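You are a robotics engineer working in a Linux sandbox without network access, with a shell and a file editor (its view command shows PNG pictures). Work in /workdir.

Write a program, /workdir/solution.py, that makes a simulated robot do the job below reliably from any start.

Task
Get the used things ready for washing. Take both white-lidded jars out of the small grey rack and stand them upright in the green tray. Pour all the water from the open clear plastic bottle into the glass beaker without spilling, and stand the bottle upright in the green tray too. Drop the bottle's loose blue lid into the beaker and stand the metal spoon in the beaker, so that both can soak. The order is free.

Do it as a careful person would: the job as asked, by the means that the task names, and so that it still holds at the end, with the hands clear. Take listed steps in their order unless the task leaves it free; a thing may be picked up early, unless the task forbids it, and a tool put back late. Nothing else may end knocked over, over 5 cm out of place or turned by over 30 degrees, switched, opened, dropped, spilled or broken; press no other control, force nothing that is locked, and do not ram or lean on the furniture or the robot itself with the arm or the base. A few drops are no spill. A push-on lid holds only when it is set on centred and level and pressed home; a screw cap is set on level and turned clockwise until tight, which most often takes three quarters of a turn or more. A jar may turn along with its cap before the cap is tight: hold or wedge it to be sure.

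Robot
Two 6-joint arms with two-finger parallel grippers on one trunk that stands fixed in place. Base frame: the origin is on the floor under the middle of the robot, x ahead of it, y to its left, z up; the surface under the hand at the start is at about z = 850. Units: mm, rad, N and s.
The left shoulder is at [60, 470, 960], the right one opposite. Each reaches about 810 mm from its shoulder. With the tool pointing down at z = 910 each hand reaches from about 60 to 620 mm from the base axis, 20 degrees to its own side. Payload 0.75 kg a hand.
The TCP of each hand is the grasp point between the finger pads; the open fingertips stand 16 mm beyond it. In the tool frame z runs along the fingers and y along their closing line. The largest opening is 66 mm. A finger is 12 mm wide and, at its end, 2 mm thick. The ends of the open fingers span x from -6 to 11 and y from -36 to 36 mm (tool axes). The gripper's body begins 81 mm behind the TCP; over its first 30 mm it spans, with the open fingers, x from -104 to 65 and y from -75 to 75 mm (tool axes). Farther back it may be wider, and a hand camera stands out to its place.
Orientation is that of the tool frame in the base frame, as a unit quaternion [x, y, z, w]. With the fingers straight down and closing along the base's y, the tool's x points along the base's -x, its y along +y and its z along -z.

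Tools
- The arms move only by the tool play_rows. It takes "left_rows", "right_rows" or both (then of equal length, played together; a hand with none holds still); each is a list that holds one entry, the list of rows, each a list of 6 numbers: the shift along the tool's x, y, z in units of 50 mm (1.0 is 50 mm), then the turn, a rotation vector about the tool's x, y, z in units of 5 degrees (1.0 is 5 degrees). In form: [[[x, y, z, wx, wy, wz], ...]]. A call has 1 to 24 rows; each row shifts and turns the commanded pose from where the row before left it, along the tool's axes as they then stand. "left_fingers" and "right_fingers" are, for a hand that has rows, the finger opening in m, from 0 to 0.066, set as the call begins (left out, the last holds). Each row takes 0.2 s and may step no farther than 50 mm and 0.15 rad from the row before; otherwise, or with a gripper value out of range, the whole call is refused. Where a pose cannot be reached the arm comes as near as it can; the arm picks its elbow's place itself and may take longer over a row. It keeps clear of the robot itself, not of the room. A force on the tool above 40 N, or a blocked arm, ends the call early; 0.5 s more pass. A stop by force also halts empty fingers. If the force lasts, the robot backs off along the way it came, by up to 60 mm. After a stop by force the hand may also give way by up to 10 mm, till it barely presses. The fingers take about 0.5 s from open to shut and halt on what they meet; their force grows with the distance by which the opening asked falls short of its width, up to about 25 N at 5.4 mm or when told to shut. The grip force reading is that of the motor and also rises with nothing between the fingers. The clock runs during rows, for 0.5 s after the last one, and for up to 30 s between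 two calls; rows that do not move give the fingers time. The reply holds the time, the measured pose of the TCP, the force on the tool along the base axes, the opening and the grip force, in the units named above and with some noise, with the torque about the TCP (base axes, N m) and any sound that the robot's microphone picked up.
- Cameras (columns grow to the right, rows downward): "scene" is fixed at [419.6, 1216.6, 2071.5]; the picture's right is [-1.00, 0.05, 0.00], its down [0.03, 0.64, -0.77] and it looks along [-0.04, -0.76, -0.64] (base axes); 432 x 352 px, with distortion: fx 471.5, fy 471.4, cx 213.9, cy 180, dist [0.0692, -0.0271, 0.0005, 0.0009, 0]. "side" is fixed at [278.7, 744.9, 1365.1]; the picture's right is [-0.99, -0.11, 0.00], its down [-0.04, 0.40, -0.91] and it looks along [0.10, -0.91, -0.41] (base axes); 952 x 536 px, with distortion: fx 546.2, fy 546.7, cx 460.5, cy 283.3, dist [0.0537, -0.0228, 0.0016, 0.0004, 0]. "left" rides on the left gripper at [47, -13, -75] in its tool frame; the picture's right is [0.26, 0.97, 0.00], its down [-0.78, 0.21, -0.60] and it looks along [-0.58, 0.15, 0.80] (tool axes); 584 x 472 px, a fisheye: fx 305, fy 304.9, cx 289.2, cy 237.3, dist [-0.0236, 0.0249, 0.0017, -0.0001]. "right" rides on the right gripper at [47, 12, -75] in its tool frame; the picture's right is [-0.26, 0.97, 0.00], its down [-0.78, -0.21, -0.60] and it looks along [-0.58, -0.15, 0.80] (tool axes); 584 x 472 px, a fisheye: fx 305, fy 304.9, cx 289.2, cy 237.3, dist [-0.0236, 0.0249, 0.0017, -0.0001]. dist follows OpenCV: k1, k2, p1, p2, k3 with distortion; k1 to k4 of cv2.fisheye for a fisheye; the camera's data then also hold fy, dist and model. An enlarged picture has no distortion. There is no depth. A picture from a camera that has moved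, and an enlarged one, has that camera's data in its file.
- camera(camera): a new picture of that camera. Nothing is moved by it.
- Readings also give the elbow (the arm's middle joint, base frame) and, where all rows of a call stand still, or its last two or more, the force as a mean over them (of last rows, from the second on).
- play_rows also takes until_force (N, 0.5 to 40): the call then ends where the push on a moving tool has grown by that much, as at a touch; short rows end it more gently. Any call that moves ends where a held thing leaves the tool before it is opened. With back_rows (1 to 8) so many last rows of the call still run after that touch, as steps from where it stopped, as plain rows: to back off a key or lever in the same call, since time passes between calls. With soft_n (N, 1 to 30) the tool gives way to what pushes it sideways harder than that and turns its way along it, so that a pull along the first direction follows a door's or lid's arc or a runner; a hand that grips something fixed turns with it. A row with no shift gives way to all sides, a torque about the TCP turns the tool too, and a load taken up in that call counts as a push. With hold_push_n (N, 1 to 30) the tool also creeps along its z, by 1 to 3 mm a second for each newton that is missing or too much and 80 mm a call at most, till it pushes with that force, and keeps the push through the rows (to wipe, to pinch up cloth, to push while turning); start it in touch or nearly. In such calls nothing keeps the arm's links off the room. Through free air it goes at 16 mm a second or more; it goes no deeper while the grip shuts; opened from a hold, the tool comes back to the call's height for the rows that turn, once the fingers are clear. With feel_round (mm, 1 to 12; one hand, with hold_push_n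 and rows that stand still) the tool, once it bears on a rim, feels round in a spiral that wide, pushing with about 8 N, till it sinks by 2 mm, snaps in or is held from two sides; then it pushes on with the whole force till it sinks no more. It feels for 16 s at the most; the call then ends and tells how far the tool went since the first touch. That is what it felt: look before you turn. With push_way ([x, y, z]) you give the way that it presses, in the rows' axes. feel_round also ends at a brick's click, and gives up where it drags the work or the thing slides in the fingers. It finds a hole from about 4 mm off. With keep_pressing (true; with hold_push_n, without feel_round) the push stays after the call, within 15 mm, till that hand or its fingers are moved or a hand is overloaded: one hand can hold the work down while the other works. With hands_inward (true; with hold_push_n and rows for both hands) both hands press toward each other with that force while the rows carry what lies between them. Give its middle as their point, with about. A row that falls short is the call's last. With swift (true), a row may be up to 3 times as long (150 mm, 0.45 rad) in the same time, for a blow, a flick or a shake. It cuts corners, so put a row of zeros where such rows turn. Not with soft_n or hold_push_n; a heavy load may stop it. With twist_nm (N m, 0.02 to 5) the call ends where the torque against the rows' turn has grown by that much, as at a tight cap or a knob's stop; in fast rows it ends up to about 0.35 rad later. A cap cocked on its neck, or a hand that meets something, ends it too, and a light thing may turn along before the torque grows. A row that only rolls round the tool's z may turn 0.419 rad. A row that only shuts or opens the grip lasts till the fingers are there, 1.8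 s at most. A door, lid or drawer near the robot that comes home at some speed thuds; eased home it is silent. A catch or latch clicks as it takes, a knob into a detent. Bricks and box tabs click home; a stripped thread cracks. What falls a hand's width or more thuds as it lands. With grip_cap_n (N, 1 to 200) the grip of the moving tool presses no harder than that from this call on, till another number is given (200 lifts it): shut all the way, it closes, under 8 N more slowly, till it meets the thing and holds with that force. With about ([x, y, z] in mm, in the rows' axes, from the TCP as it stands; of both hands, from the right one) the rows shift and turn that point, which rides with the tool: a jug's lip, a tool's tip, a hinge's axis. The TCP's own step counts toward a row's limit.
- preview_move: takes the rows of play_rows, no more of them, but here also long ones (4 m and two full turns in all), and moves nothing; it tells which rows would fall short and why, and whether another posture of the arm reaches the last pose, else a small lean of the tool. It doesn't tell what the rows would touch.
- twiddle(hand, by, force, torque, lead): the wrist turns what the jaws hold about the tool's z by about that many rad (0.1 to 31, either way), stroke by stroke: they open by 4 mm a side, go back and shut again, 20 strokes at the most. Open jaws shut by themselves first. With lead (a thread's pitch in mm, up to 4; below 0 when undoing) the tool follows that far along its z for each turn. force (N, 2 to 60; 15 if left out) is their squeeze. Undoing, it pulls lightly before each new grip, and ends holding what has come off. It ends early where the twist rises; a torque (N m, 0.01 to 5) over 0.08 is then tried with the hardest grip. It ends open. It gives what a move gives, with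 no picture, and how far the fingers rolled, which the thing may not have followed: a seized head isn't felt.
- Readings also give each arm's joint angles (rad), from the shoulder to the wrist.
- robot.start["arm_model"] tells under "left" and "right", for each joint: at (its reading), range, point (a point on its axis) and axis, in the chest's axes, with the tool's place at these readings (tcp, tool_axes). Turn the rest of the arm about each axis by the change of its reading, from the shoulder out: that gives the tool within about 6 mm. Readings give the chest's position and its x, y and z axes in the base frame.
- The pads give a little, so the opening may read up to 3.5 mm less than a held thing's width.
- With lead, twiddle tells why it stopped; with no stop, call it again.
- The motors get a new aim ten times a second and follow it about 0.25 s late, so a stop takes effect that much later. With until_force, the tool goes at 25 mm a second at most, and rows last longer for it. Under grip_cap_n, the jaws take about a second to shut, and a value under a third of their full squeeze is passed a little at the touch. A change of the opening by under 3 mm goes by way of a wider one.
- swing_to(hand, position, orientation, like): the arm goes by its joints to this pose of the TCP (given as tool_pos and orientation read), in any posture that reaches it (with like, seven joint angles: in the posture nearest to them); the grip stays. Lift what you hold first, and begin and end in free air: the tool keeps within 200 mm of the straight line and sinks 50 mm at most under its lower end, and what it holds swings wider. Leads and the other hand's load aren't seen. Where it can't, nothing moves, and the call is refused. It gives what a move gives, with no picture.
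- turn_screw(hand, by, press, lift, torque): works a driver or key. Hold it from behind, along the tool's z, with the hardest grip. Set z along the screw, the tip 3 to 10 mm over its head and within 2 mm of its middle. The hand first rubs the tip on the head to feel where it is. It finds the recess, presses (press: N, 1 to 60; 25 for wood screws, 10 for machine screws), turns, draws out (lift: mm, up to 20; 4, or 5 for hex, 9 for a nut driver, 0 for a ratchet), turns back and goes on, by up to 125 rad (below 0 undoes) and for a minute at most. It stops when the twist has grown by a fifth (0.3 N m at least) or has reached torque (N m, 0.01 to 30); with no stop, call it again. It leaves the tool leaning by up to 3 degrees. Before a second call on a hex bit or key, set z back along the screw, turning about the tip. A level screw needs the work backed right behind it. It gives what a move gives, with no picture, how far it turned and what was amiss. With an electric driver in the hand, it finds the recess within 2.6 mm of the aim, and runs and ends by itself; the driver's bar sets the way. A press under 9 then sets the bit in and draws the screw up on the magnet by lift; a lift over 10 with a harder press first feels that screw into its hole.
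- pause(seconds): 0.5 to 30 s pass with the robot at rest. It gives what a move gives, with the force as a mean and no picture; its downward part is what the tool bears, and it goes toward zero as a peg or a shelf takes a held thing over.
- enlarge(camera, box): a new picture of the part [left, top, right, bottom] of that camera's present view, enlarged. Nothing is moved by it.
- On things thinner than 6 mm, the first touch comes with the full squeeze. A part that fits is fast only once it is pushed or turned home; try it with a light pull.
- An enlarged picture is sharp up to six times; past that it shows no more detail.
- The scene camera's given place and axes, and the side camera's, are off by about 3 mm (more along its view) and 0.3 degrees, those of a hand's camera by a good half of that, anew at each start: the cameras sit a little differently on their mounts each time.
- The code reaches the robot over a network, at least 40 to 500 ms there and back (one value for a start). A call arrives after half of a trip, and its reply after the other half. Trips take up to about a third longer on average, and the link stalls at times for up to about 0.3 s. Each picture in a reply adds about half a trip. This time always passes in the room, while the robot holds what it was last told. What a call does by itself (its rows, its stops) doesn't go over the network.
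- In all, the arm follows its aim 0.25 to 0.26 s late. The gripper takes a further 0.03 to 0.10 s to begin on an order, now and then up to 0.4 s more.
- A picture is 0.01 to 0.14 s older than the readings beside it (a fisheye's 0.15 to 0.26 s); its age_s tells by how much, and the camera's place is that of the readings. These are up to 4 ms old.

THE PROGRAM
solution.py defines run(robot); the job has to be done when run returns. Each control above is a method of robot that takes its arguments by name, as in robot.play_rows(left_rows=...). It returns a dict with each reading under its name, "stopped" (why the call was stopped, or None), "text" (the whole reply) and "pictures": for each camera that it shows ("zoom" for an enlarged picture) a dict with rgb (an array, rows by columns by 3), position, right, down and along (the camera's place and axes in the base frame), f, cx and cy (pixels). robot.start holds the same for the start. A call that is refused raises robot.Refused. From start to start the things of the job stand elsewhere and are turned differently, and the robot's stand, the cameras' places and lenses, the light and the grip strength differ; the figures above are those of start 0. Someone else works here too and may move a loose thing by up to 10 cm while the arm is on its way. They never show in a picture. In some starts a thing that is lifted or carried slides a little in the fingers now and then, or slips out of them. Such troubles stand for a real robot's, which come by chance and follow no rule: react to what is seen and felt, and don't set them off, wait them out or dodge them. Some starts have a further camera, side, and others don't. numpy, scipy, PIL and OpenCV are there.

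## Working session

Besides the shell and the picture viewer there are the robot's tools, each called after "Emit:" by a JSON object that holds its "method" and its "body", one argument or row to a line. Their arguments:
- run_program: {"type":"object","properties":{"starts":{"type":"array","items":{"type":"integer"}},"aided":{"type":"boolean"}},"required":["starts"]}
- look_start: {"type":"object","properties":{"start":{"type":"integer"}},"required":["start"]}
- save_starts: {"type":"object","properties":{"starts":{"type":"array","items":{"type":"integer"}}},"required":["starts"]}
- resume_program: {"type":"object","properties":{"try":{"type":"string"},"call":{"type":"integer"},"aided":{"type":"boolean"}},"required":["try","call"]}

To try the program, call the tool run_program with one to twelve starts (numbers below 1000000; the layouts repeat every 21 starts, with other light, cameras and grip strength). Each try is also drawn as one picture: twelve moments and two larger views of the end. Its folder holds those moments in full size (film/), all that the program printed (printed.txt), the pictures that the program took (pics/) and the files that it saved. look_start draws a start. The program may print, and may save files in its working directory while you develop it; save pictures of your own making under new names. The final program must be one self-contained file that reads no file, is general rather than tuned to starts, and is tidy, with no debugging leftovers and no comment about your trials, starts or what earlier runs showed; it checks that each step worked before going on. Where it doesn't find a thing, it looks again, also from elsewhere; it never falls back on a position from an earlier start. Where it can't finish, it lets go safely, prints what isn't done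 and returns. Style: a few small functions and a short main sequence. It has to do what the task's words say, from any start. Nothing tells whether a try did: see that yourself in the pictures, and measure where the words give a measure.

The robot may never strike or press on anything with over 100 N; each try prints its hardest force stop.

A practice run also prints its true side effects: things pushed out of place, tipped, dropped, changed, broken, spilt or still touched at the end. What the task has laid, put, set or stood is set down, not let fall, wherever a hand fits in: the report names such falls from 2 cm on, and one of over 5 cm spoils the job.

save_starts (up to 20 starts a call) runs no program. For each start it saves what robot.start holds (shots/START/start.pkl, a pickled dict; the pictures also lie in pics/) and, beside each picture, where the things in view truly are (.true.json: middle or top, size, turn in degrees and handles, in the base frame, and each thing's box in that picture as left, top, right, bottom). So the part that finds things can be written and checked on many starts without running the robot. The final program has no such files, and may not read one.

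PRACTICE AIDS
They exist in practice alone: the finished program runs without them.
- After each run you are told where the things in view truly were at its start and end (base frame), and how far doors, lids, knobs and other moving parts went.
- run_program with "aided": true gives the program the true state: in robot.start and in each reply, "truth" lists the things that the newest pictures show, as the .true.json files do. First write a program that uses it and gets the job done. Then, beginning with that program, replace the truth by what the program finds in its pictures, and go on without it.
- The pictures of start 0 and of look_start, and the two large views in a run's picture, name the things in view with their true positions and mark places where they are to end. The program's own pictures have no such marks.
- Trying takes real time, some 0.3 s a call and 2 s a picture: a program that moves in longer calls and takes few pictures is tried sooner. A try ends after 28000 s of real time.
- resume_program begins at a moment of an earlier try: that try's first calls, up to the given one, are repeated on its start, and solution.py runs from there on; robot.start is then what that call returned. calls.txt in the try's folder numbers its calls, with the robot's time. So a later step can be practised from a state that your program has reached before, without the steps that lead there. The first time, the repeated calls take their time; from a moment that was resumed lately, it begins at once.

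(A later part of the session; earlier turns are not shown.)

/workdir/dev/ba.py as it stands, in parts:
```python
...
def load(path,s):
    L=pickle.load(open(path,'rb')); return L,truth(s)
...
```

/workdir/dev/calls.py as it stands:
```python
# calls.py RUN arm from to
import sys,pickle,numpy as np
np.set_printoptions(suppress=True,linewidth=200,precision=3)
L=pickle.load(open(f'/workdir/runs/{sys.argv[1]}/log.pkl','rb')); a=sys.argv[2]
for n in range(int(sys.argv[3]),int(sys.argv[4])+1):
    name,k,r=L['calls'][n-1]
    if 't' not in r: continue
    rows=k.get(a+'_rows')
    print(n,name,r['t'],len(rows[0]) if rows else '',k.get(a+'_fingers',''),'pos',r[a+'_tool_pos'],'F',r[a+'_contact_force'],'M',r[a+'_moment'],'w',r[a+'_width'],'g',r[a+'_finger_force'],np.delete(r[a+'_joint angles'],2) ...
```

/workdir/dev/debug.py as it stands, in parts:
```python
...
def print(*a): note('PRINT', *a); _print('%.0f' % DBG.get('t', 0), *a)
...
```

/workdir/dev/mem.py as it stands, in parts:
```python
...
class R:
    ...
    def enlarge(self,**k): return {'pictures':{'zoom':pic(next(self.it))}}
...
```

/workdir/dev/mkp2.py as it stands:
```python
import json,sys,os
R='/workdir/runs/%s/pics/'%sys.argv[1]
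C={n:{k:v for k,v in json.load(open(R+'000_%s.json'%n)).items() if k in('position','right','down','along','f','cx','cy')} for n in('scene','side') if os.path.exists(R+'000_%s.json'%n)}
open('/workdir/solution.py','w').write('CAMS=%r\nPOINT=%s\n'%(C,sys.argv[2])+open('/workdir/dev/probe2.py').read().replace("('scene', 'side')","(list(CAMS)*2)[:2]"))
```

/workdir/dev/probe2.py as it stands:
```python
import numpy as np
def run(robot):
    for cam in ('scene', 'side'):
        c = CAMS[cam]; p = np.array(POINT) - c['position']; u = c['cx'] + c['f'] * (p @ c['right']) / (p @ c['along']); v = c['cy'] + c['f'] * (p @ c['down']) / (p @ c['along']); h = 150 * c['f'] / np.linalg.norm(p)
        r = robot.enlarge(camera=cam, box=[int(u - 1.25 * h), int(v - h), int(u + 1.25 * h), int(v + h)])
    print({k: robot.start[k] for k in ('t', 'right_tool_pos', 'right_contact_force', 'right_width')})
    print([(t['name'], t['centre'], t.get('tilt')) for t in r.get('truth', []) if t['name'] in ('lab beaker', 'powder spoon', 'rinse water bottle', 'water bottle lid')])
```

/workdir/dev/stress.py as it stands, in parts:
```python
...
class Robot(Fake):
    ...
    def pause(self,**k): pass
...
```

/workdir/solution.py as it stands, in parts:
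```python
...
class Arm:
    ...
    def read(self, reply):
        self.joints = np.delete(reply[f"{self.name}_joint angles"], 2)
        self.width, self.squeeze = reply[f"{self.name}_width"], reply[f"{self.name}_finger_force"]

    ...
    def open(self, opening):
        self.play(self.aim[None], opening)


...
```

View /workdir/dev/out.png

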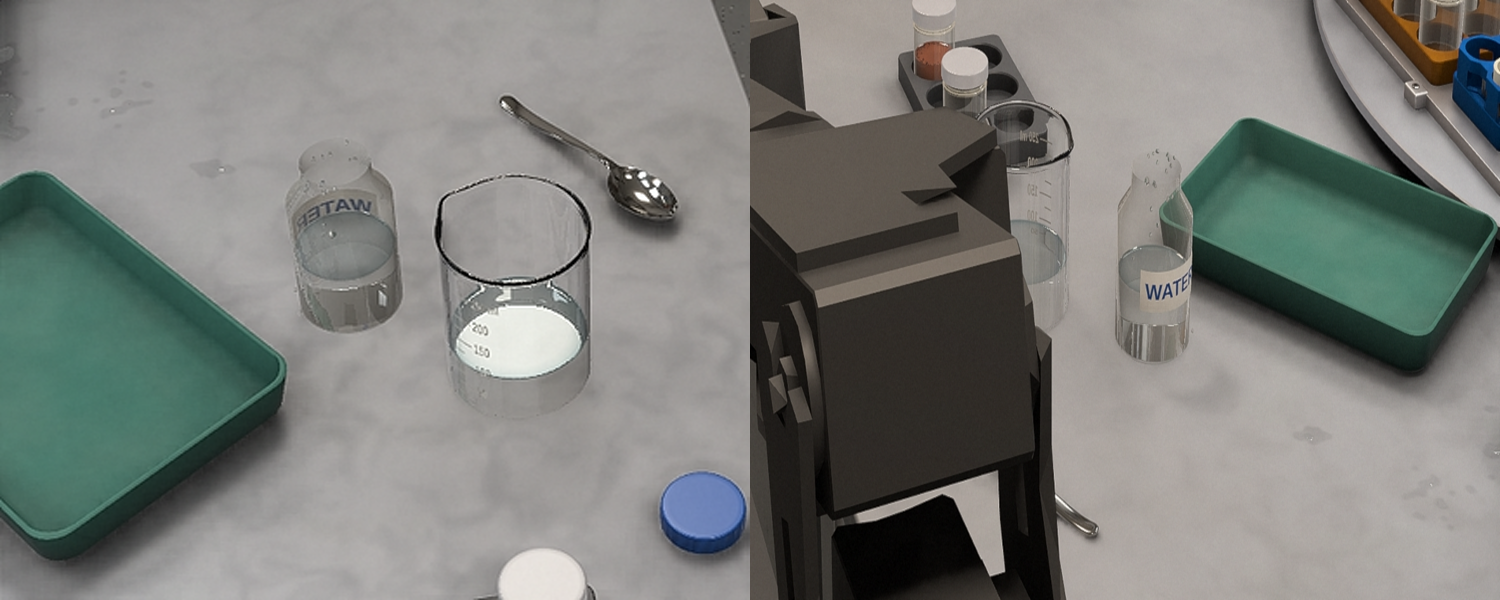

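```bash
cd /workdir/dev; python3 mkp2.py 029_start103 '[500,-120,870]'
```

```text
(no output)
```

Emit:
{"method": "resume_program", "body": {
  "try": "029_start103",
  "call": 29,
  "aided": true
}}

```text
start 103: the program ran to its end; ended at 83 s after 2 calls; force stops 0; side effects: water bottle is still touched; something was spilt; picture: runs/031_start103/film.png
truly, at the start (base frame, mm): rinse water bottle middle [573.0, -222.0, 897.0], turned -76.0 degrees; lab beaker middle [388.0, -16.0, 897.0], turned 139.0 degrees; jar tray top [609.0, -51.0, 854.0], turned 127.0 degrees; slurry jar middle [401.0, 230.0, 878.0], turned -90.0 degrees; sample jar middle [401.0, 150.0, 878.0], turned -50.0 degrees; water bottle lid middle [320.0, 90.0, 855.0], turned -90.0 degrees; powder spoon middle [331.0, -155.0, 857.0], turned 121.0 degrees; emergency stop button middle [580.0, -490.0, 1093.0], slid to 0.0 (shut 0.0, open 8.0); jar lid middle [401.0, 150.0, 901.0], turned -50.0 degrees; cell power switch middle [598.0, -490.0, 1016.0], turned to 90.0 degrees (shut 0.0, open 90.0); cell light switch middle [597.0, -435.0, 1016.0], turned to 90.0 degrees (shut 0.0, open 90.0); jar lid middle [401.0, 230.0, 901.0], turned -90.0 degrees; next button middle [602.0, -380.0, 1018.0], slid to -0.0 (shut 0.0, open 4.0); mixer hood middle [500.0, -695.0, 977.0], turned to -0.0 degrees (shut 0.0, open 80.0); back button middle [602.0, -325.0, 1018.0], slid to -0.0 (shut 0.0, open 4.0); mixer start button middle [384.0, -703.0, 890.0], slid to -0.0 (shut 0.0, open 4.0)
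truly, at the end (base frame, mm): rinse water bottle middle [529.0, -157.0, 900.0], turned -39.0 degrees; lab beaker middle [388.0, -16.0, 897.0], turned 139.0 degrees; jar tray top [609.0, -51.0, 854.0], turned 127.0 degrees; slurry jar middle [401.0, 230.0, 878.0], turned -90.0 degrees; sample jar middle [401.0, 150.0, 878.0], turned -50.0 degrees; water bottle lid middle [320.0, 90.0, 855.0], turned -90.0 degrees; powder spoon middle [331.0, -155.0, 857.0], turned 121.0 degrees; jar tray middle [609.0, -51.0, 864.0], turned 127.0 degrees; back button middle [602.0, -325.0, 1018.0], slid to -0.0 (shut 0.0, open 4.0); next button middle [602.0, -380.0, 1018.0], slid to -0.0 (shut 0.0, open 4.0); crucible middle [777.0, -109.0, 905.0], turned 58.0 degrees; crucible middle [776.0, -72.0, 905.0], turned -16.0 degrees; crucible holder middle [795.0, -90.0, 900.0], turned -89.0 degrees; cell light switch middle [597.0, -435.0, 1016.0], turned to 90.0 degrees (shut 0.0, open 90.0); crucible middle [533.0, -445.0, 872.0], turned -90.0 degrees; crucible middle [775.0, -23.0, 905.0], turned -53.0 degrees
truly, parts that move: emergency stop button slides from 0 (shut) to 8 (open) mm: 0 at the start, 0 to 0 on the way, 0 at the end; cell power switch turns from 0 (shut) to 90 (open) degrees: 90 at the start, 90 to 90 on the way, 90 at the end; cell light switch turns from 0 (shut) to 90 (open) degrees: 90 at the start, 90 to 90 on the way, 90 at the end; next button slides from 0 (shut) to 4 (open) mm: -0 at the start, -0 to -0 on the way, -0 at the end; mixer hood turns from 0 (shut) to 80 (open) degrees: -0 at the start, -0 to -0 on the way, -0 at the end; back button slides from 0 (shut) to 4 (open) mm: -0 at the start, -0 to -0 on the way, -0 at the end; mixer start button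 slides from 0 (shut) to 4 (open) mm: -0 at the start, -0 to -0 on the way, -0 at the end; lab balance tare button slides from 0 (shut) to 2 (open) mm: -0 at the start, -0 to -0 on the way, -0 at the end
{'t': 83.1, 'right_tool_pos': [518.2, -161.5, 946.9], 'right_contact_force': [14.4, 10.1, 0.1], 'right_width': 32.0}
[('rinse water bottle', [529.0, -157.0, 900.0], 7), ('lab beaker', [388.0, -16.0, 897.0], 0), ('water bottle lid', [320.0, 90.0, 855.0], 0), ('powder spoon', [331.0, -155.0, 857.0], 0)]
```

Emit:
{"method": "resume_program", "body": {
  "try": "029_start103",
  "call": 30,
  "aided": true
}}

```text
start 103: the program ran to its end; ended at 87 s after 2 calls; force stops 0; side effects: something was spilt; picture: runs/032_start103/film.png
truly, at the start (base frame, mm): rinse water bottle middle [573.0, -222.0, 897.0], turned -76.0 degrees; lab beaker middle [388.0, -16.0, 897.0], turned 139.0 degrees; jar tray top [609.0, -51.0, 854.0], turned 127.0 degrees; slurry jar middle [401.0, 230.0, 878.0], turned -90.0 degrees; sample jar middle [401.0, 150.0, 878.0], turned -50.0 degrees; water bottle lid middle [320.0, 90.0, 855.0], turned -90.0 degrees; powder spoon middle [331.0, -155.0, 857.0], turned 121.0 degrees; emergency stop button middle [580.0, -490.0, 1093.0], slid to 0.0 (shut 0.0, open 8.0); jar lid middle [401.0, 150.0, 901.0], turned -50.0 degrees; cell power switch middle [598.0, -490.0, 1016.0], turned to 90.0 degrees (shut 0.0, open 90.0); cell light switch middle [597.0, -435.0, 1016.0], turned to 90.0 degrees (shut 0.0, open 90.0); jar lid middle [401.0, 230.0, 901.0], turned -90.0 degrees; next button middle [602.0, -380.0, 1018.0], slid to -0.0 (shut 0.0, open 4.0); mixer hood middle [500.0, -695.0, 977.0], turned to -0.0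 degrees (shut 0.0, open 80.0); back button middle [602.0, -325.0, 1018.0], slid to -0.0 (shut 0.0, open 4.0); mixer start button middle [384.0, -703.0, 890.0], slid to -0.0 (shut 0.0, open 4.0)
truly, at the end (base frame, mm): rinse water bottle middle [533.0, -126.0, 897.0], turned -10.0 degrees; lab beaker middle [388.0, -16.0, 897.0], turned 139.0 degrees; jar tray top [609.0, -51.0, 854.0], turned 126.0 degrees; slurry jar middle [401.0, 230.0, 878.0], turned -90.0 degrees; sample jar middle [401.0, 150.0, 878.0], turned -50.0 degrees; water bottle lid middle [320.0, 90.0, 855.0], turned -90.0 degrees; powder spoon middle [331.0, -155.0, 857.0], turned 121.0 degrees; jar tray middle [609.0, -51.0, 864.0], turned 126.0 degrees; back button middle [602.0, -325.0, 1018.0], slid to -0.0 (shut 0.0, open 4.0); next button middle [602.0, -380.0, 1018.0], slid to -0.0 (shut 0.0, open 4.0); crucible middle [777.0, -109.0, 905.0], turned 58.0 degrees; crucible middle [776.0, -72.0, 905.0], turned -16.0 degrees; jar lid middle [401.0, 150.0, 901.0], turned -50.0 degrees; crucible middle [775.0, -23.0, 905.0], turned -53.0 degrees; crucible holder middle [795.0, -90.0, 900.0], turned -89.0 degrees; crucible middle [814.0, -108.0, 905.0], turned 95.0 degrees
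truly, parts that move: emergency stop button slides from 0 (shut) to 8 (open) mm: 0 at the start, 0 to 0 on the way, 0 at the end; cell power switch turns from 0 (shut) to 90 (open) degrees: 90 at the start, 90 to 90 on the way, 90 at the end; cell light switch turns from 0 (shut) to 90 (open) degrees: 90 at the start, 90 to 90 on the way, 90 at the end; next button slides from 0 (shut) to 4 (open) mm: -0 at the start, -0 to -0 on the way, -0 at the end; mixer hood turns from 0 (shut) to 80 (open) degrees: -0 at the start, -0 to -0 on the way, -0 at the end; back button slides from 0 (shut) to 4 (open) mm: -0 at the start, -0 to -0 on the way, -0 at the end; mixer start button slides from 0 (shut) to 4 (open) mm: -0 at the start, -0 to -0 on the way, -0 at the end
{'t': 86.7, 'right_tool_pos': [490.9, -126.5, 947.9], 'right_contact_force': [10.2, 4.1, -0.1], 'right_width': 0.0}
[('rinse water bottle', [533.0, -126.0, 897.0], 0), ('lab beaker', [388.0, -16.0, 897.0], 0), ('water bottle lid', [320.0, 90.0, 855.0], 0), ('powder spoon', [331.0, -155.0, 857.0], 0)]
```

```bash
cd /workdir/runs; for r in 011_start8 016_start96 028_start85; do echo == $r; awk '$2>55 && $2<100' $r/calls.txt | tr '\n' ';'; echo; done; head -12 011_start8/printed.txt | cut -c1-200; for r in 017_start96 018_start96 019_start96 020_start96; do echo == $r; head -20 $r/printed.txt | cut -c1-330; done; sed -n 1,60p ../dev/p1_geo.py
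```

```text
== 011_start8
19 56.7 s play_rows;20 57.8 s pause;21 57.8 s camera;22 64.8 s play_rows;23 65.8 s pause;24 65.9 s camera;25 67.8 s play_rows;26 70.1 s play_rows;27 71.6 s play_rows;28 71.7 s enlarge;29 74.2 s play_rows;30 74.9 s play_rows;31 75.9 s play_rows;32 78.3 s play_rows;33 83.7 s play_rows;34 87.1 s play_rows;35 87.9 s swing_to;36 87.9 s enlarge;37 88.0 s enlarge;38 88.1 s enlarge;39 88.2 s enlarge;40 88.3 s enlarge;41 88.4 s enlarge;42 99.8 s play_rows;
== 016_start96
15 59.1 s play_rows;16 60.2 s play_rows;17 61.3 s pause;18 61.5 s camera;19 67.5 s play_rows;20 68.7 s pause;21 68.8 s camera;22 70.6 s play_rows;23 73.1 s play_rows;24 74.5 s play_rows;25 76.1 s play_rows;26 78.2 s play_rows;27 81.3 s play_rows;28 82.2 s play_rows;29 83.4 s play_rows;30 89.1 s play_rows;31 90.7 s play_rows;32 91.6 s swing_to;33 91.7 s enlarge;34 92.0 s enlarge;35 92.2 s enlarge;36 92.4 s enlarge;37 99.0 s play_rows;
== 028_start85
23 58.3 s play_rows;24 59.4 s pause;25 59.4 s camera;26 65.0 s play_rows;27 66.1 s pause;28 66.1 s camera;29 67.9 s play_rows;30 70.3 s play_rows;31 71.8 s play_rows;32 73.7 s play_rows;33 76.5 s play_rows;34 77.3 s play_rows;35 78.5 s play_rows;36 80.8 s play_rows;37 86.3 s play_rows;38 89.4 s play_rows;39 90.2 s swing_to;40 90.3 s enlarge;41 90.3 s enlarge;42 90.4 s enlarge;43 90.5 s enlarge;44 90.6 s enlarge;45 90.7 s enlarge;46 90.8 s enlarge;47 90.8 s enlarge;48 90.9 s enlarge;49 97.2 s play_rows;
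74 Trouble: the bottle slipped out of the fingers
robot time 408, real 1060, calls 226
== 017_start96
t: 78.2
left_tool_pos: [74.7, 816.5, 1145.3]
left_orientation: [0.71, -0.704, 0.001, 0.003]
left_contact_force: [-0.8, -1.2, 0.0]
left_moment: [0.04, 0.0, -0.01]
left_width: 66.0
left_finger_force: 0.2
left_joint angles: [-1.527, 0.003, 0.0, 1.279, -0.002, 1.866, 0.051]
left_elbow: [62.9, 530.1, 1259.8]
right_tool_pos: [592.5, -277.9, 941.6]
right_orientation: [0.25, 0.858, -0.147, 0.424]
right_contact_force: [0.5, -1.8, -9.4]
right_moment: [0.09, -0.21, 0.35]
right_width: 47.3
right_finger_force: 31.6
right_joint angles: [0.616, 0.588, 0.0, 1.377, -1.035, 1.077, 1.663]
right_elbow: [236.1, -345.1, 1177.0]
right joints allow a turn about the tool's z of: [1.396, -4.712]
chest position: [0.1, 0.2, 960.0]
chest axes: [[1.0, 0.0, 0.0], [0.0, 1.0, 0.0], [0.0, 0.0, 1.0]]
== 018_start96
t: 81.3
left_tool_pos: [74.7, 816.5, 1145.3]
left_orientation: [0.71, -0.704, 0.001, 0.003]
left_contact_force: [-0.9, -1.1, 0.1]
left_moment: [0.03, -0.01, -0.02]
left_width: 66.0
left_finger_force: 0.2
left_joint angles: [-1.527, 0.003, 0.0, 1.279, -0.002, 1.866, 0.051]
left_elbow: [62.9, 530.1, 1259.8]
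right_tool_pos: [419.7, -239.1, 1046.7]
right_orientation: [-0.013, 0.953, -0.054, 0.296]
right_contact_force: [-9.9, -9.7, -3.9]
right_moment: [-0.19, 0.26, -0.15]
right_width: 0.0
right_finger_force: 24.7
right_joint angles: [0.792, -0.012, 0.0, 1.752, -0.559, 1.091, 0.951]
right_elbow: [99.1, -430.1, 1261.0]
right joints allow a turn about the tool's z of: [2.094, -4.014]
chest position: [0.1, 0.2, 960.0]
chest axes: [[1.0, -0.0001, 0.0], [0.0001, 1.0, 0.0], [0.0, 0.0, 1.0]]
== 019_start96
lifted t 79.5 w 47.3 F 32.0 tcp [ 592.6 -277.1  942.6] ([582.0, -283.0, 937.0], 1, array([  8.1, -10.6,  -0.8]))
1 None t 81.9 w 47.3 F 31.3 tcp [ 569.9 -264.5  970.5] ([560.0, -269.0, 966.0], 3, array([ 8. , -8.6, -1.7]))
2 None t 84.3 w 47.3 F 32.0 tcp [ 542.6 -254.6  991.6] ([532.0, -258.0, 988.0], 7, array([ 8.7, -7.2, -3.1]))
3 None t 87.0 w 0.0 F 24.3 tcp [ 511.2 -249.3 1011.2] ([475.0, -270.0, 876.0], 90, array([115.5, -17.7,  79.8]))
4 stopped in row 1 (right hand): the held thing left the tool; the commanded pose is now the measured one t 89.1 w 0.0 F 24.6 tcp [ 510.3 -249.6 1013.1] ([480.0, -283.0, 876.0], 90, array([110.4, -27.8,  88.7]))
== 020_start96
lifted w 47.3 F 31.6 tcp [ 593.  -278.1  942.1] ([582.0, -283.0, 937.0], 1, array([ 8.3, -9.9, -1.9]))
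2 None w 47.3 F 32.5 tcp [ 582.9 -270.6  959.1] ([572.0, -275.0, 954.0], 2, array([ 8.6, -9.3, -2.1]))
4 None w 47.3 F 31.8 tcp [ 570.1 -265.   970.5] ([559.0, -269.0, 966.0], 4, array([ 8.8, -8.7, -2.7]))
6 None w 47.3 F 31.8 tcp [ 555.8 -261.4  980.9] ([544.0, -265.0, 976.0], 5, array([ 9.9, -8.3, -3. ]))
8 None w 47.3 F 31.8 tcp [ 542.6 -255.5  992. ] ([531.0, -260.0, 988.0], 6, array([ 9.3, -8.6, -3.2]))
9 None w 47.3 F 31.3 tcp [ 535.6 -255.1  996.1] ([524.0, -258.0, 993.0], 7, array([ 9.2, -7. , -4.3]))
10 None w 48.3 F 0.0 tcp [ 528.8 -251.1 1001.9] ([527.0, -268.0, 897.0], 0, array([72.5, -7. , 77.3]))
11 stopped in row 1 (right hand): the held thing left the tool; the commanded pose is now the measured one w 0.0 F 24.5 tcp [ 525.2 -251.8 1005.6] ([528.0, -268.0, 897.0], 0, array([72.3, -4.1, 82.7]))
"""Get the used things ready for washing.

The things are found by matching their outlines in the pictures. Each arm is calibrated against
them with its hand camera, and every grasp, pour and set-down is chosen from many candidates by
reach and clearance. Units: mm and rad, in the base frame; poses are 4 x 4 matrices.
"""
from contextlib import suppress
from copy import copy
from functools import lru_cache, partial
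from itertools import product

import cv2
import numpy as np
from scipy.optimize import least_squares
from scipy.spatial.transform import Rotation

X, Y, Z = np.eye(3)
DEG = np.pi / 180
BENCH = 850.0
WORK_AREA = np.array([[235.0, -520.0], [690.0, 380.0]])


class Failed(Exception):
    """A step did not work."""


# ---------------------------------------------------------------------------------- geometry

def shift(offset):
    offset = np.asarray(offset, float)
    pose = np.broadcast_to(np.eye(4), offset.shape[:-1] + (4, 4)).copy()
    pose[..., :3, 3] = offset
    return pose


def turn(axis, angle=1.0):
    vector = np.asarray(angle, float)[..., None] * axis
    pose = shift(np.zeros_like(vector))
    matrices = Rotation.from_rotvec(np.nan_to_num(vector).reshape(-1, 3)).as_matrix()
    pose[..., :3, :3] = matrices.reshape(vector.shape + (3,))
    return pose


def inverse(pose):
    return np.linalg.inv(pose)


def origin(pose):
    return pose[..., :3, 3]


def rotation_vector(pose):
    return Rotation.from_matrix(pose[..., :3, :3]).as_rotvec()


def placed(pose, points):
    """The points (n x 3) of a body that has this pose."""
    return points @ np.swapaxes(pose[..., :3, :3], -1, -2) + origin(pose)[..., None, :]
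```

```bash
cd /workdir/dev; cat > slipprobe.py <<'E'
import numpy as np
from scipy.spatial.transform import Rotation as R
def run(robot):
    def truth():
        c = CAMS['scene']; p = np.array(POINT) - c['position']; u = c['cx'] + c['f'] * (p @ c['right']) / (p @ c['along']); v = c['cy'] + c['f'] * (p @ c['down']) / (p @ c['along']); h = 170 * c['f'] / np.linalg.norm(p)
        r = robot.enlarge(camera='scene', box=[int(u - 1.25 * h), int(v - h), int(u + 1.25 * h), int(v + h)])
        return [{k: t[k] for k in t if k not in ('box', 'size', 'name')} for t in r.get('truth', []) if t['name'] == 'rinse water bottle']
    s = robot.start
    rot = R.from_quat(s['right_orientation'])
    print('start', s['t'], s['right_tool_pos'], s['right_width'], s['right_finger_force'])
    step = np.array(STEP, float); done = 0
    for n in CHUNKS:
        rows = []
        for i in range(n):
            k = min(1, (done + i + 1) / 3)
            w = np.array([0, 0, np.radians(SPIN) * k])
            rows.append([*(rot.inv().apply(step * k) / 50), *(rot.inv().apply(w) / np.radians(5))])
            rot = R.from_rotvec(w) * rot
        opt = {'right_fingers': (s['right_width'] - PINCH) / 1000} if PINCH and not done else {}
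        done += n
        r = robot.play_rows(right_rows=[rows], **opt)
        print(done, r['t'], r['stopped'], r['right_tool_pos'], r['right_width'], r['right_finger_force'], [l for l in r['text'].split('\n') if 'sound' in l or 'hear' in l])
        if r['stopped'] or r['right_width'] < 44 or r['right_finger_force'] < 5: break
    r = robot.pause(seconds=1.5)
    print(r['right_width'], r['right_finger_force'], truth())
E
cat > mksp.py <<'E'
import json,sys,os
R='/workdir/runs/%s/pics/'%sys.argv[1]
C={n:{k:v for k,v in json.load(open(R+'000_%s.json'%n)).items() if k in('position','right','down','along','f','cx','cy')} for n in('scene',)}
open('/workdir/solution.py','w').write('CAMS=%r\n%s\n'%(C,sys.argv[2])+open('/workdir/dev/slipprobe.py').read())
E
python3 mksp.py 029_start103 'POINT=[500,-120,870];STEP=[-2.5,2.8,0.1];SPIN=1.6;PINCH=6;CHUNKS=[24,16]'
```

```text
(no output)
```

Emit:
{"method": "resume_program", "body": {
  "try": "029_start103",
  "call": 28,
  "aided": true
}}

```text
start 103: the program ran to its end; ended at 84 s after 3 calls; force stops 0; side effects: none; picture: runs/033_start103/film.png
truly, at the start (base frame, mm): rinse water bottle middle [573.0, -222.0, 897.0], turned -76.0 degrees; lab beaker middle [388.0, -16.0, 897.0], turned 139.0 degrees; jar tray top [609.0, -51.0, 854.0], turned 127.0 degrees; slurry jar middle [401.0, 230.0, 878.0], turned -90.0 degrees; sample jar middle [401.0, 150.0, 878.0], turned -50.0 degrees; water bottle lid middle [320.0, 90.0, 855.0], turned -90.0 degrees; powder spoon middle [331.0, -155.0, 857.0], turned 121.0 degrees; emergency stop button middle [580.0, -490.0, 1093.0], slid to 0.0 (shut 0.0, open 8.0); jar lid middle [401.0, 150.0, 901.0], turned -50.0 degrees; cell power switch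 middle [598.0, -490.0, 1016.0], turned to 90.0 degrees (shut 0.0, open 90.0); cell light switch middle [597.0, -435.0, 1016.0], turned to 90.0 degrees (shut 0.0, open 90.0); jar lid middle [401.0, 230.0, 901.0], turned -90.0 degrees; next button middle [602.0, -380.0, 1018.0], slid to -0.0 (shut 0.0, open 4.0); mixer hood middle [500.0, -695.0, 977.0], turned to -0.0 degrees (shut 0.0, open 80.0); back button middle [602.0, -325.0, 1018.0], slid to -0.0 (shut 0.0, open 4.0); mixer start button middle [384.0, -703.0, 890.0], slid to -0.0 (shut 0.0, open 4.0)
truly, at the end (base frame, mm): rinse water bottle middle [555.0, -185.0, 897.0], turned -74.0 degrees; lab beaker middle [388.0, -16.0, 897.0], turned 139.0 degrees; jar tray top [609.0, -51.0, 854.0], turned 127.0 degrees; slurry jar middle [401.0, 230.0, 878.0], turned -90.0 degrees; sample jar middle [401.0, 150.0, 878.0], turned -50.0 degrees; water bottle lid middle [320.0, 90.0, 855.0], turned -90.0 degrees; powder spoon middle [331.0, -155.0, 857.0], turned 121.0 degrees; back button middle [602.0, -325.0, 1018.0], slid to -0.0 (shut 0.0, open 4.0); jar tray middle [609.0, -51.0, 864.0], turned 127.0 degrees; next button middle [602.0, -380.0, 1018.0], slid to -0.0 (shut 0.0, open 4.0); crucible middle [777.0, -109.0, 905.0], turned 58.0 degrees; crucible middle [776.0, -72.0, 905.0], turned -16.0 degrees; cell light switch middle [597.0, -435.0, 1016.0], turned to 90.0 degrees (shut 0.0, open 90.0); crucible middle [533.0, -445.0, 872.0], turned -90.0 degrees; crucible holder middle [795.0, -90.0, 900.0], turned -89.0 degrees; crucible middle [814.0, -108.0, 905.0], turned 95.0 degrees
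truly, parts that move: emergency stop button slides from 0 (shut) to 8 (open) mm: 0 at the start, 0 to 0 on the way, 0 at the end; cell power switch turns from 0 (shut) to 90 (open) degrees: 90 at the start, 90 to 90 on the way, 90 at the end; cell light switch turns from 0 (shut) to 90 (open) degrees: 90 at the start, 90 to 90 on the way, 90 at the end; next button slides from 0 (shut) to 4 (open) mm: -0 at the start, -0 to -0 on the way, -0 at the end; mixer hood turns from 0 (shut) to 80 (open) degrees: -0 at the start, -0 to -0 on the way, -0 at the end; back button slides from 0 (shut) to 4 (open) mm: -0 at the start, -0 to -0 on the way, -0 at the end; mixer start button slides from 0 (shut) to 4 (open) mm: -0 at the start, -0 to -0 on the way, -0 at the end; lab balance tare button slides from 0 (shut) to 2 (open) mm: -0 at the start, -0 to -0 on the way, -0 at the end
start 77.5 [577.6, -225.2, 932.3] 49.3 33.0
24 81.5 stopped in row 17 (right hand): the held thing left the tool; the commanded pose is now the measured one [547.5, -185.9, 944.9] 42.9 0.0 []
42.9 0.1 [{'centre': [555.0, -185.0, 897.0], 'yaw': -74.0, 'tilt': 0, 'foot_top_z': [850.0, 944.0]}]
```

```bash
cd /workdir/dev; python3 mksp.py 029_start103 'POINT=[500,-120,870];STEP=[-2.5,2.8,0.1];SPIN=1.6;PINCH=0;CHUNKS=[24,16]'
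```

```text
(no output)
```

Emit:
{"method": "resume_program", "body": {
  "try": "029_start103",
  "call": 28,
  "aided": true
}}

```text
start 103: the program ran to its end; ended at 85 s after 3 calls; force stops 0; side effects: water bottle is still touched; picture: runs/034_start103/film.png
truly, at the start (base frame, mm): rinse water bottle middle [573.0, -222.0, 897.0], turned -76.0 degrees; lab beaker middle [388.0, -16.0, 897.0], turned 139.0 degrees; jar tray top [609.0, -51.0, 854.0], turned 127.0 degrees; slurry jar middle [401.0, 230.0, 878.0], turned -90.0 degrees; sample jar middle [401.0, 150.0, 878.0], turned -50.0 degrees; water bottle lid middle [320.0, 90.0, 855.0], turned -90.0 degrees; powder spoon middle [331.0, -155.0, 857.0], turned 121.0 degrees; emergency stop button middle [580.0, -490.0, 1093.0], slid to 0.0 (shut 0.0, open 8.0); jar lid middle [401.0, 150.0, 901.0], turned -50.0 degrees; cell power switch middle [598.0, -490.0, 1016.0], turned to 90.0 degrees (shut 0.0, open 90.0); cell light switch middle [597.0, -435.0, 1016.0], turned to 90.0 degrees (shut 0.0, open 90.0); jar lid middle [401.0, 230.0, 901.0], turned -90.0 degrees; next button middle [602.0, -380.0, 1018.0], slid to -0.0 (shut 0.0, open 4.0); mixer hood middle [500.0, -695.0, 977.0], turned to -0.0 degrees (shut 0.0, open 80.0); back button middle [602.0, -325.0, 1018.0], slid to -0.0 (shut 0.0, open 4.0); mixer start button middle [384.0, -703.0, 890.0], slid to -0.0 (shut 0.0, open 4.0)
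truly, at the end (base frame, mm): rinse water bottle middle [539.0, -153.0, 897.0], turned -37.0 degrees; lab beaker middle [388.0, -16.0, 897.0], turned 139.0 degrees; jar tray top [609.0, -51.0, 854.0], turned 127.0 degrees; slurry jar middle [401.0, 230.0, 878.0], turned -90.0 degrees; sample jar middle [401.0, 150.0, 878.0], turned -50.0 degrees; water bottle lid middle [320.0, 90.0, 855.0], turned -90.0 degrees; powder spoon middle [331.0, -155.0, 857.0], turned 121.0 degrees; jar tray middle [609.0, -51.0, 864.0], turned 127.0 degrees; back button middle [602.0, -325.0, 1018.0], slid to -0.0 (shut 0.0, open 4.0); next button middle [602.0, -380.0, 1018.0], slid to -0.0 (shut 0.0, open 4.0); crucible middle [777.0, -109.0, 905.0], turned 58.0 degrees; crucible middle [776.0, -72.0, 905.0], turned -16.0 degrees; crucible holder middle [795.0, -90.0, 900.0], turned -89.0 degrees; crucible middle [775.0, -23.0, 905.0], turned -53.0 degrees; cell light switch middle [597.0, -435.0, 1016.0], turned to 90.0 degrees (shut 0.0, open 90.0); crucible middle [533.0, -445.0, 872.0], turned -90.0 degrees
truly, parts that move: emergency stop button slides from 0 (shut) to 8 (open) mm: 0 at the start, 0 to 0 on the way, 0 at the end; cell power switch turns from 0 (shut) to 90 (open) degrees: 90 at the start, 90 to 90 on the way, 90 at the end; cell light switch turns from 0 (shut) to 90 (open) degrees: 90 at the start, 90 to 90 on the way, 90 at the end; next button slides from 0 (shut) to 4 (open) mm: -0 at the start, -0 to -0 on the way, -0 at the end; mixer hood turns from 0 (shut) to 80 (open) degrees: -0 at the start, -0 to -0 on the way, -0 at the end; back button slides from 0 (shut) to 4 (open) mm: -0 at the start, -0 to -0 on the way, -0 at the end; mixer start button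 slides from 0 (shut) to 4 (open) mm: -0 at the start, -0 to -0 on the way, -0 at the end
start 77.5 [577.6, -225.2, 932.3] 49.3 33.0
24 82.9 None [524.7, -160.7, 943.2] 29.8 32.8 []
29.8 32.4 [{'centre': [539.0, -153.0, 897.0], 'yaw': -37.0, 'tilt': 0, 'foot_top_z': [850.0, 944.0]}]
```

```bash
cd /workdir/dev; cut -c1-260 ../runs/028_start85/printed.txt | head -12; python3 calls.py 028_start85 right 30 34 2>&1 | cut -c1-300 | head -30
```

```text
76 Trouble: the bottle slipped out of the fingers
181 Trouble: the bottle is not to be seen
272 Trouble: the bottle is not to be seen
364 Trouble: the bottle is not to be seen
456 Trouble: the bottle is not to be seen
547 Trouble: the bottle is not to be seen
robot time 566, real 1535, calls 299
30 play_rows 70.3 9 0.066 pos [546.1, -231.4, 897.1] F [-14.4, -4.0, 3.5] M [0.01, 0.26, 0.34] w 66.0 g 0.1 [ 0.175  0.595  1.515  1.07   1.031 -1.873] 
31 play_rows 71.8 1 0.0 pos [547.5, -230.8, 897.6] F [-16.7, -2.8, 2.7] M [-0.1, -0.01, -0.03] w 49.3 g 24.9 [ 0.175  0.599  1.51   1.07   1.033 -1.871] 
32 play_rows 73.7 7  pos [545.8, -234.4, 938.9] F [-1.4, 1.2, -9.7] M [0.01, -0.25, -0.38] w 49.3 g 25.0 [ 0.169  0.532  1.47   1.005  1.101 -1.756] 
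33 play_rows 76.5 15  pos [507.4, -127.6, 962.0] F [10.7, 5.6, 0.4] M [0.14, -0.17, -0.37] w 0.0 g 17.6 [ 0.403  0.496  1.449  1.002  0.976 -1.585] stopped in row 11 (right hand): the held thing left the tool; the commanded pose is now the measured one
34 play_rows 77.3   pos [507.5, -128.8, 961.7] F [10.7, 5.8, -1.2] M [0.03, -0.2, -0.37] w 0.0 g 17.9 [ 0.401  0.496  1.452  1.     0.977 -1.585] 
```

```bash
cd /workdir/dev; python3 mksp.py 028_start85 'POINT=[510,-180,870];STEP=[-4,11,2.3];SPIN=0.5;PINCH=0;CHUNKS=[15]'
```

```text
(no output)
```

Emit:
{"method": "resume_program", "body": {
  "try": "028_start85",
  "call": 32,
  "aided": true
}}

```text
start 85: the program ran to its end; ended at 80 s after 3 calls; force stops 0; side effects: water bottle is still touched; picture: runs/035_start85/film.png
truly, at the start (base frame, mm): rinse water bottle middle [538.0, -228.0, 897.0], turned -179.0 degrees; lab beaker middle [407.0, 11.0, 897.0], turned 14.0 degrees; jar tray top [563.0, -72.0, 854.0], turned -79.0 degrees; slurry jar middle [451.0, 230.0, 878.0], turned -90.0 degrees; sample jar middle [451.0, 150.0, 878.0], turned -50.0 degrees; water bottle lid middle [370.0, 90.0, 855.0], turned -90.0 degrees; powder spoon middle [384.0, -237.0, 857.0], turned 124.0 degrees; emergency stop button middle [630.0, -490.0, 1093.0], slid to 0.0 (shut 0.0, open 8.0); ethanol pump middle [645.0, 500.0, 1046.0], slid to -0.0 (shut 0.0, open 20.0); cell power switch middle [648.0, -490.0, 1016.0], turned to 90.0 degrees (shut 0.0, open 90.0); cell light switch middle [647.0, -435.0, 1016.0], turned to 90.0 degrees (shut 0.0, open 90.0); jar lid middle [451.0, 230.0, 901.0], turned -90.0 degrees; mixer hood middle [550.0, -695.0, 977.0], turned to -0.0 degrees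 (shut 0.0, open 80.0); next button middle [652.0, -380.0, 1018.0], slid to -0.0 (shut 0.0, open 4.0); mixer cup middle [550.0, -695.0, 940.0], turned to -0.0 degrees (shut 0.0, open 360.0); crucible middle [583.0, -490.0, 872.0], turned -53.0 degrees
truly, at the end (base frame, mm): rinse water bottle middle [487.0, -84.0, 960.0], turned -166.0 degrees; lab beaker middle [407.0, 11.0, 897.0], turned 14.0 degrees; jar tray top [563.0, -72.0, 854.0], turned -80.0 degrees; slurry jar middle [451.0, 230.0, 878.0], turned -90.0 degrees; sample jar middle [451.0, 150.0, 878.0], turned -50.0 degrees; water bottle lid middle [370.0, 90.0, 855.0], turned -90.0 degrees; powder spoon middle [384.0, -237.0, 857.0], turned 124.0 degrees; jar tray middle [563.0, -72.0, 864.0], turned -80.0 degrees; jar lid middle [451.0, 150.0, 901.0], turned -50.0 degrees; transfer rack middle [470.0, 190.0, 858.0], turned -90.0 degrees; back button middle [652.0, -325.0, 1018.0], slid to -0.0 (shut 0.0, open 4.0); jar lid middle [451.0, 230.0, 901.0], turned -90.0 degrees; next button middle [652.0, -380.0, 1018.0], slid to -0.0 (shut 0.0, open 4.0); crucible middle [826.0, -72.0, 905.0], turned -16.0 degrees; crucible middle [827.0, -109.0, 905.0], turned 58.0 degrees; crucible middle [825.0, -23.0, 905.0], turned -53.0 degrees
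truly, parts that move: emergency stop button slides from 0 (shut) to 8 (open) mm: 0 at the start, 0 to 0 on the way, 0 at the end; ethanol pump slides from 0 (shut) to 20 (open) mm: -0 at the start, -0 to -0 on the way, -0 at the end; cell power switch turns from 0 (shut) to 90 (open) degrees: 90 at the start, 90 to 90 on the way, 90 at the end; cell light switch turns from 0 (shut) to 90 (open) degrees: 90 at the start, 90 to 90 on the way, 90 at the end; mixer hood turns from 0 (shut) to 80 (open) degrees: -0 at the start, -0 to -0 on the way, -0 at the end; next button slides from 0 (shut) to 4 (open) mm: -0 at the start, -0 to -0 on the way, -0 at the end; mixer cup turns from 0 (shut) to 360 (open) degrees: -0 at the start, -0 to -0 on the way, -0 at the end; mixer time dial turns from 0 (shut) to 90 (open) degrees: 0 at the start, 0 to 0 on the way, 0 at the end
start 73.7 [545.6, -234.2, 939.0] 49.3 25.2
15 77.4 None [489.4, -82.5, 986.5] 48.7 25.1 []
48.7 25.4 [{'centre': [487.0, -84.0, 960.0], 'yaw': -166.0, 'tilt': 4, 'foot_top_z': [912.0, 1009.0]}]
```

```bash
cd /workdir/dev; cp final017.py ../solution.py; cat ends.py pud.py; python3 ends.py 029; python3 pud.py 029
```

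```text
# ends.py PREFIX: for each try, the last scene enlargement that shows the tray's things, and the last look into the beaker
import sys,glob,json,cv2,numpy as np
cells=[]
for run in sorted(glob.glob('/workdir/runs/%s*'%sys.argv[1])):
    hand=sorted(glob.glob(run+'/pics/*_left.png')+glob.glob(run+'/pics/*_right.png'))
    if len(hand)<5: continue
    last=cv2.imread(sorted(glob.glob(run+'/film/*'))[-1]); hsv=cv2.cvtColor(last,cv2.COLOR_BGR2HSV)
    zs=[cv2.imread(f) for f in sorted(glob.glob(run+'/pics/*zoom.png')) if f>hand[-1]]
    def green(im):
        b,g,r=np.moveaxis(im.astype(int),-1,0); return ((g>1.25*r)&(g>b)&(g>60)).sum()
    z=max(zs,key=green); h=cv2.imread(hand[-1])[::-1,::-1][90:442,116:468]
    z=cv2.resize(z,(int(z.shape[1]*352/z.shape[0]),352))[:,:432]; z=np.pad(z,((0,0),(0,432-z.shape[1]),(0,0)))
    c=np.ascontiguousarray(np.hstack([z,h])); cv2.putText(c,run.split('start')[1],(4,22),0,0.8,(0,255,255),2); cells.append(c)
for k in range(0,len(cells),6):
    part=cells[k:k+6]; part+= [part[0]*0]*(len(part)%2)
    cv2.imwrite('ends%d.png'%(k//6),np.vstack([np.hstack(part[i:i+2]) for i in range(0,len(part),2)]))
import sys,glob,cv2,numpy as np
cells=[]
for pre in sys.argv[1:]:
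  for run in sorted(glob.glob('/workdir/runs/%s*'%pre)):
    hand=sorted(glob.glob(run+'/pics/*_left.png')+glob.glob(run+'/pics/*_right.png'))
    if len(hand)<5: continue
    h=cv2.imread(hand[-2])[::-1,::-1][230:450,170:450]; g=cv2.cvtColor(h,cv2.COLOR_BGR2GRAY).astype(np.float32); m=np.median(g)
    c=np.clip((h.astype(np.float32)-np.median(h.reshape(-1,3),0))*3.2+150,0,255).astype(np.uint8)
    c=np.ascontiguousarray(cv2.resize(c,(280,220))); cv2.putText(c,run.split('/')[-1].replace('_start',':'),(4,18),0,0.6,(0,0,255),2); cells.append(c)
cells+=[cells[0]*0]*(-len(cells)%6)
cv2.imwrite('out.png',np.vstack([np.hstack(cells[i:i+6]) for i in range(0,len(cells),6)]))
```

View /workdir/dev/ends0.png

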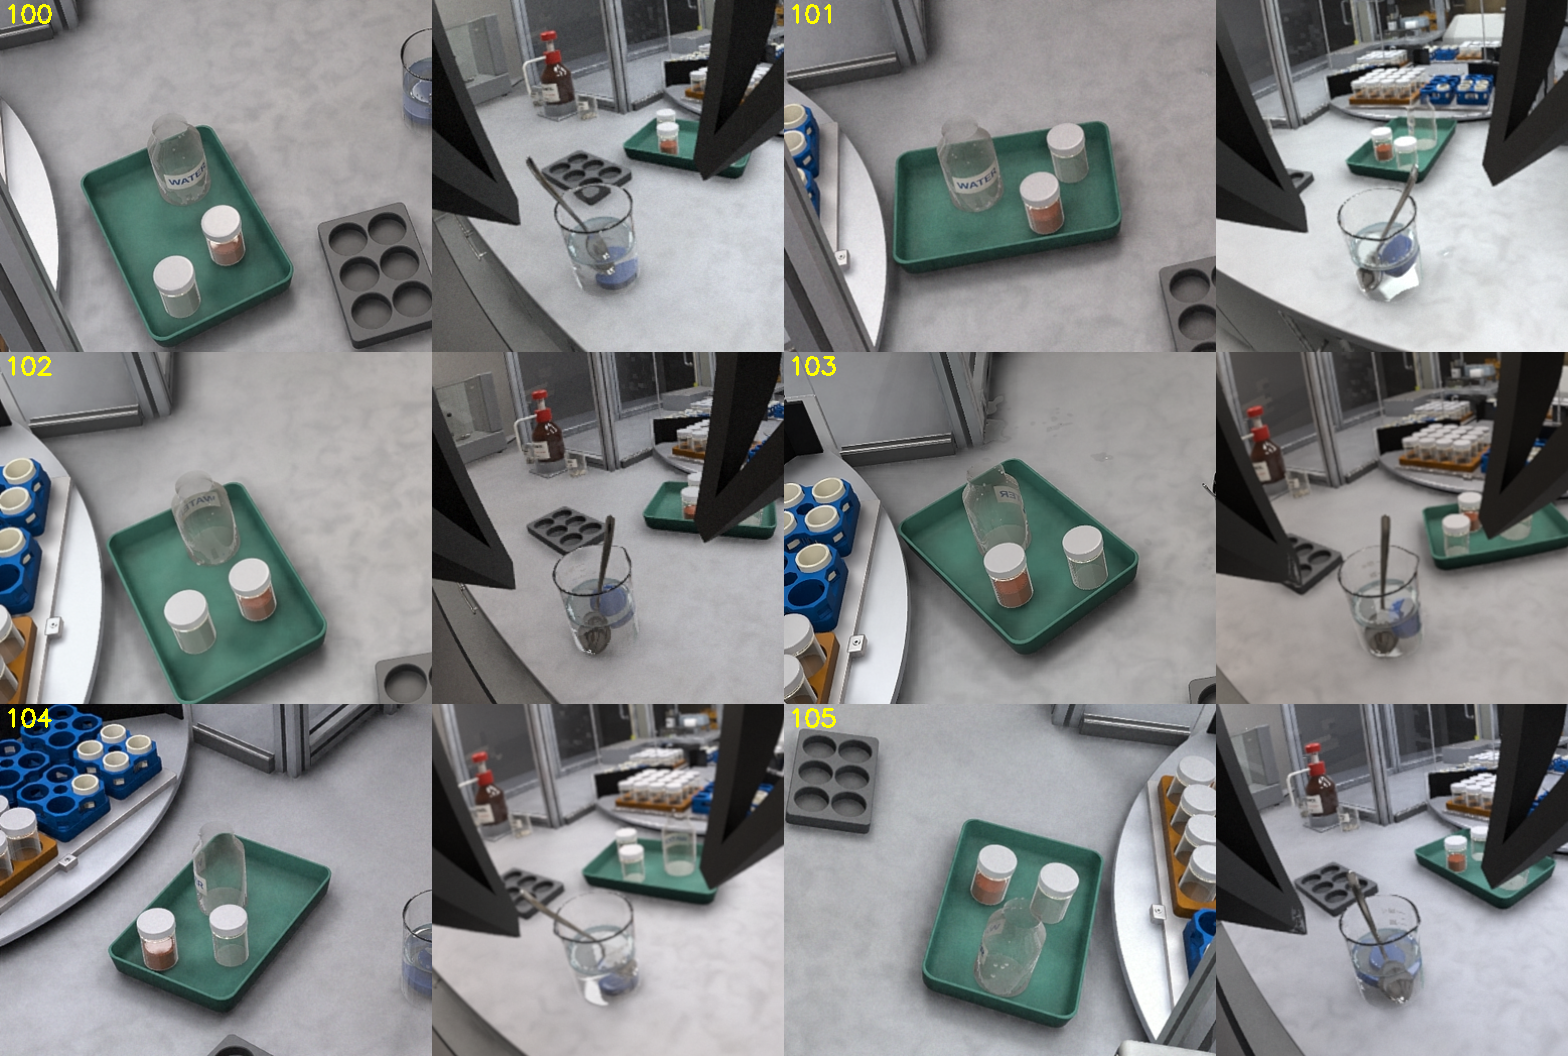

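View /workdir/dev/out.png

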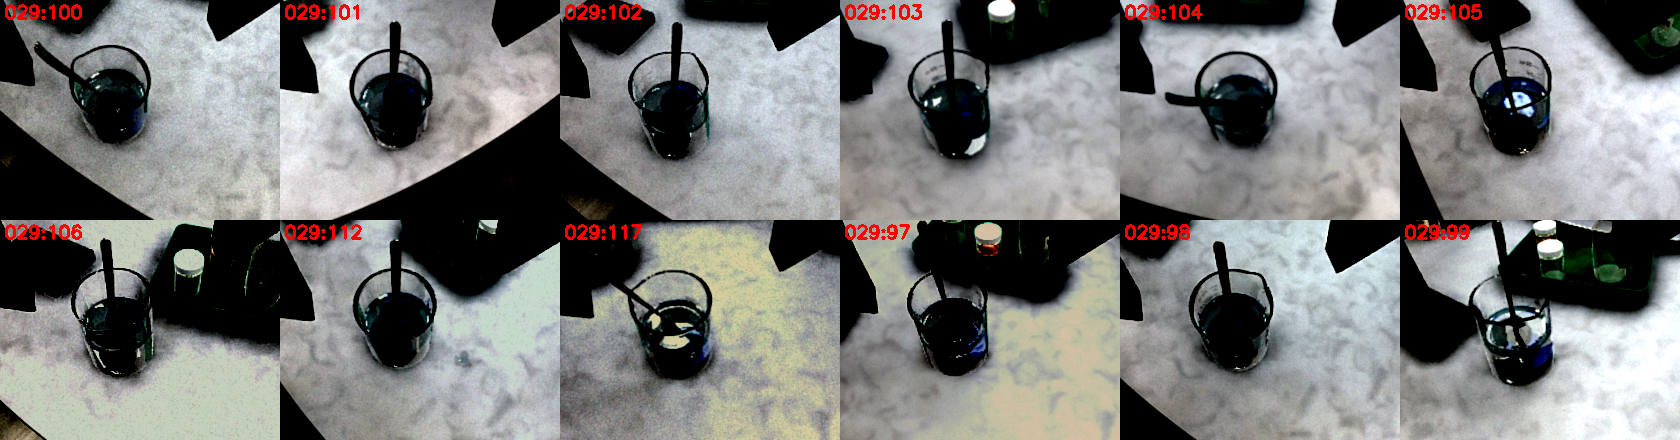

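```bash
cd /workdir/dev; sed -n 160,186p ../runs/021_start88/calls.txt | tr '\n' ';'; for r in 022 023 024; do echo; tail -2 ../runs/${r}_start88/printed.txt | cut -c1-400; done; ls ../runs/021_start88/pics | grep png | tail -14 | tr '\n' ' '
```

```text
160 305.1 s camera;161 306.2 s play_rows;162 308.1 s play_rows;163 313.7 s play_rows;164 315.8 s play_rows;165 316.9 s pause;166 316.9 s camera;167 317.1 s enlarge;168 317.2 s enlarge;169 321.0 s play_rows;170 321.9 s play_rows;171 324.1 s play_rows;172 325.6 s play_rows;173 331.1 s play_rows;174 332.0 s play_rows;175 333.1 s pause;176 333.1 s camera;177 336.1 s play_rows;178 337.1 s pause;179 337.1 s camera;180 343.2 s play_rows;181 346.8 s play_rows;182 347.5 s swing_to;183 347.6 s enlarge;184 347.8 s enlarge;185 347.9 s enlarge;
{'t': 91.7, 'right_tool_pos': [339.5, -113.7, 971.3], 'right_contact_force': [-6.6, -15.0, -4.3], 'right_width': 49.0}
[('rinse water bottle', [338.0, -99.0, 984.0], 60), ('lab beaker', [310.0, -52.0, 897.0], 0), ('water bottle lid', [320.0, 40.0, 855.0], 0), ('powder spoon', [301.0, -184.0, 857.0], 0)]

{'t': 101.7, 'right_tool_pos': [336.6, -99.5, 997.6], 'right_contact_force': [-3.1, -14.7, 2.7], 'right_width': 48.7}
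[('rinse water bottle', [327.0, -75.0, 1008.0], 135), ('lab beaker', [310.0, -52.0, 897.0], 0), ('water bottle lid', [320.0, 40.0, 855.0], 0), ('powder spoon', [301.0, -184.0, 857.0], 0)]

{'t': 110.8, 'right_tool_pos': [375.5, -143.1, 946.6], 'right_contact_force': [-0.7, 2.0, 4.6], 'right_width': 48.7}
[('rinse water bottle', [361.0, -136.0, 946.0], 0), ('lab beaker', [310.0, -52.0, 897.0], 0), ('water bottle lid', [320.0, 40.0, 855.0], 0), ('powder spoon', [301.0, -184.0, 857.0], 0)]
160_zoom.png 161_zoom.png 170_left.png 178_right.png 183_right.png 188_right.png 195_right.png 196_zoom.png 197_zoom.png 206_right.png 209_right.png 213_zoom.png 214_zoom.png 215_zoom.png 
```

```bash
cd /workdir/dev; python3 mkp2.py 021_start88 '[310,-52,930]'; sed -i 's/h = 150 \*/h = 110 */' ../solution.py
```

```text
(no output)
```

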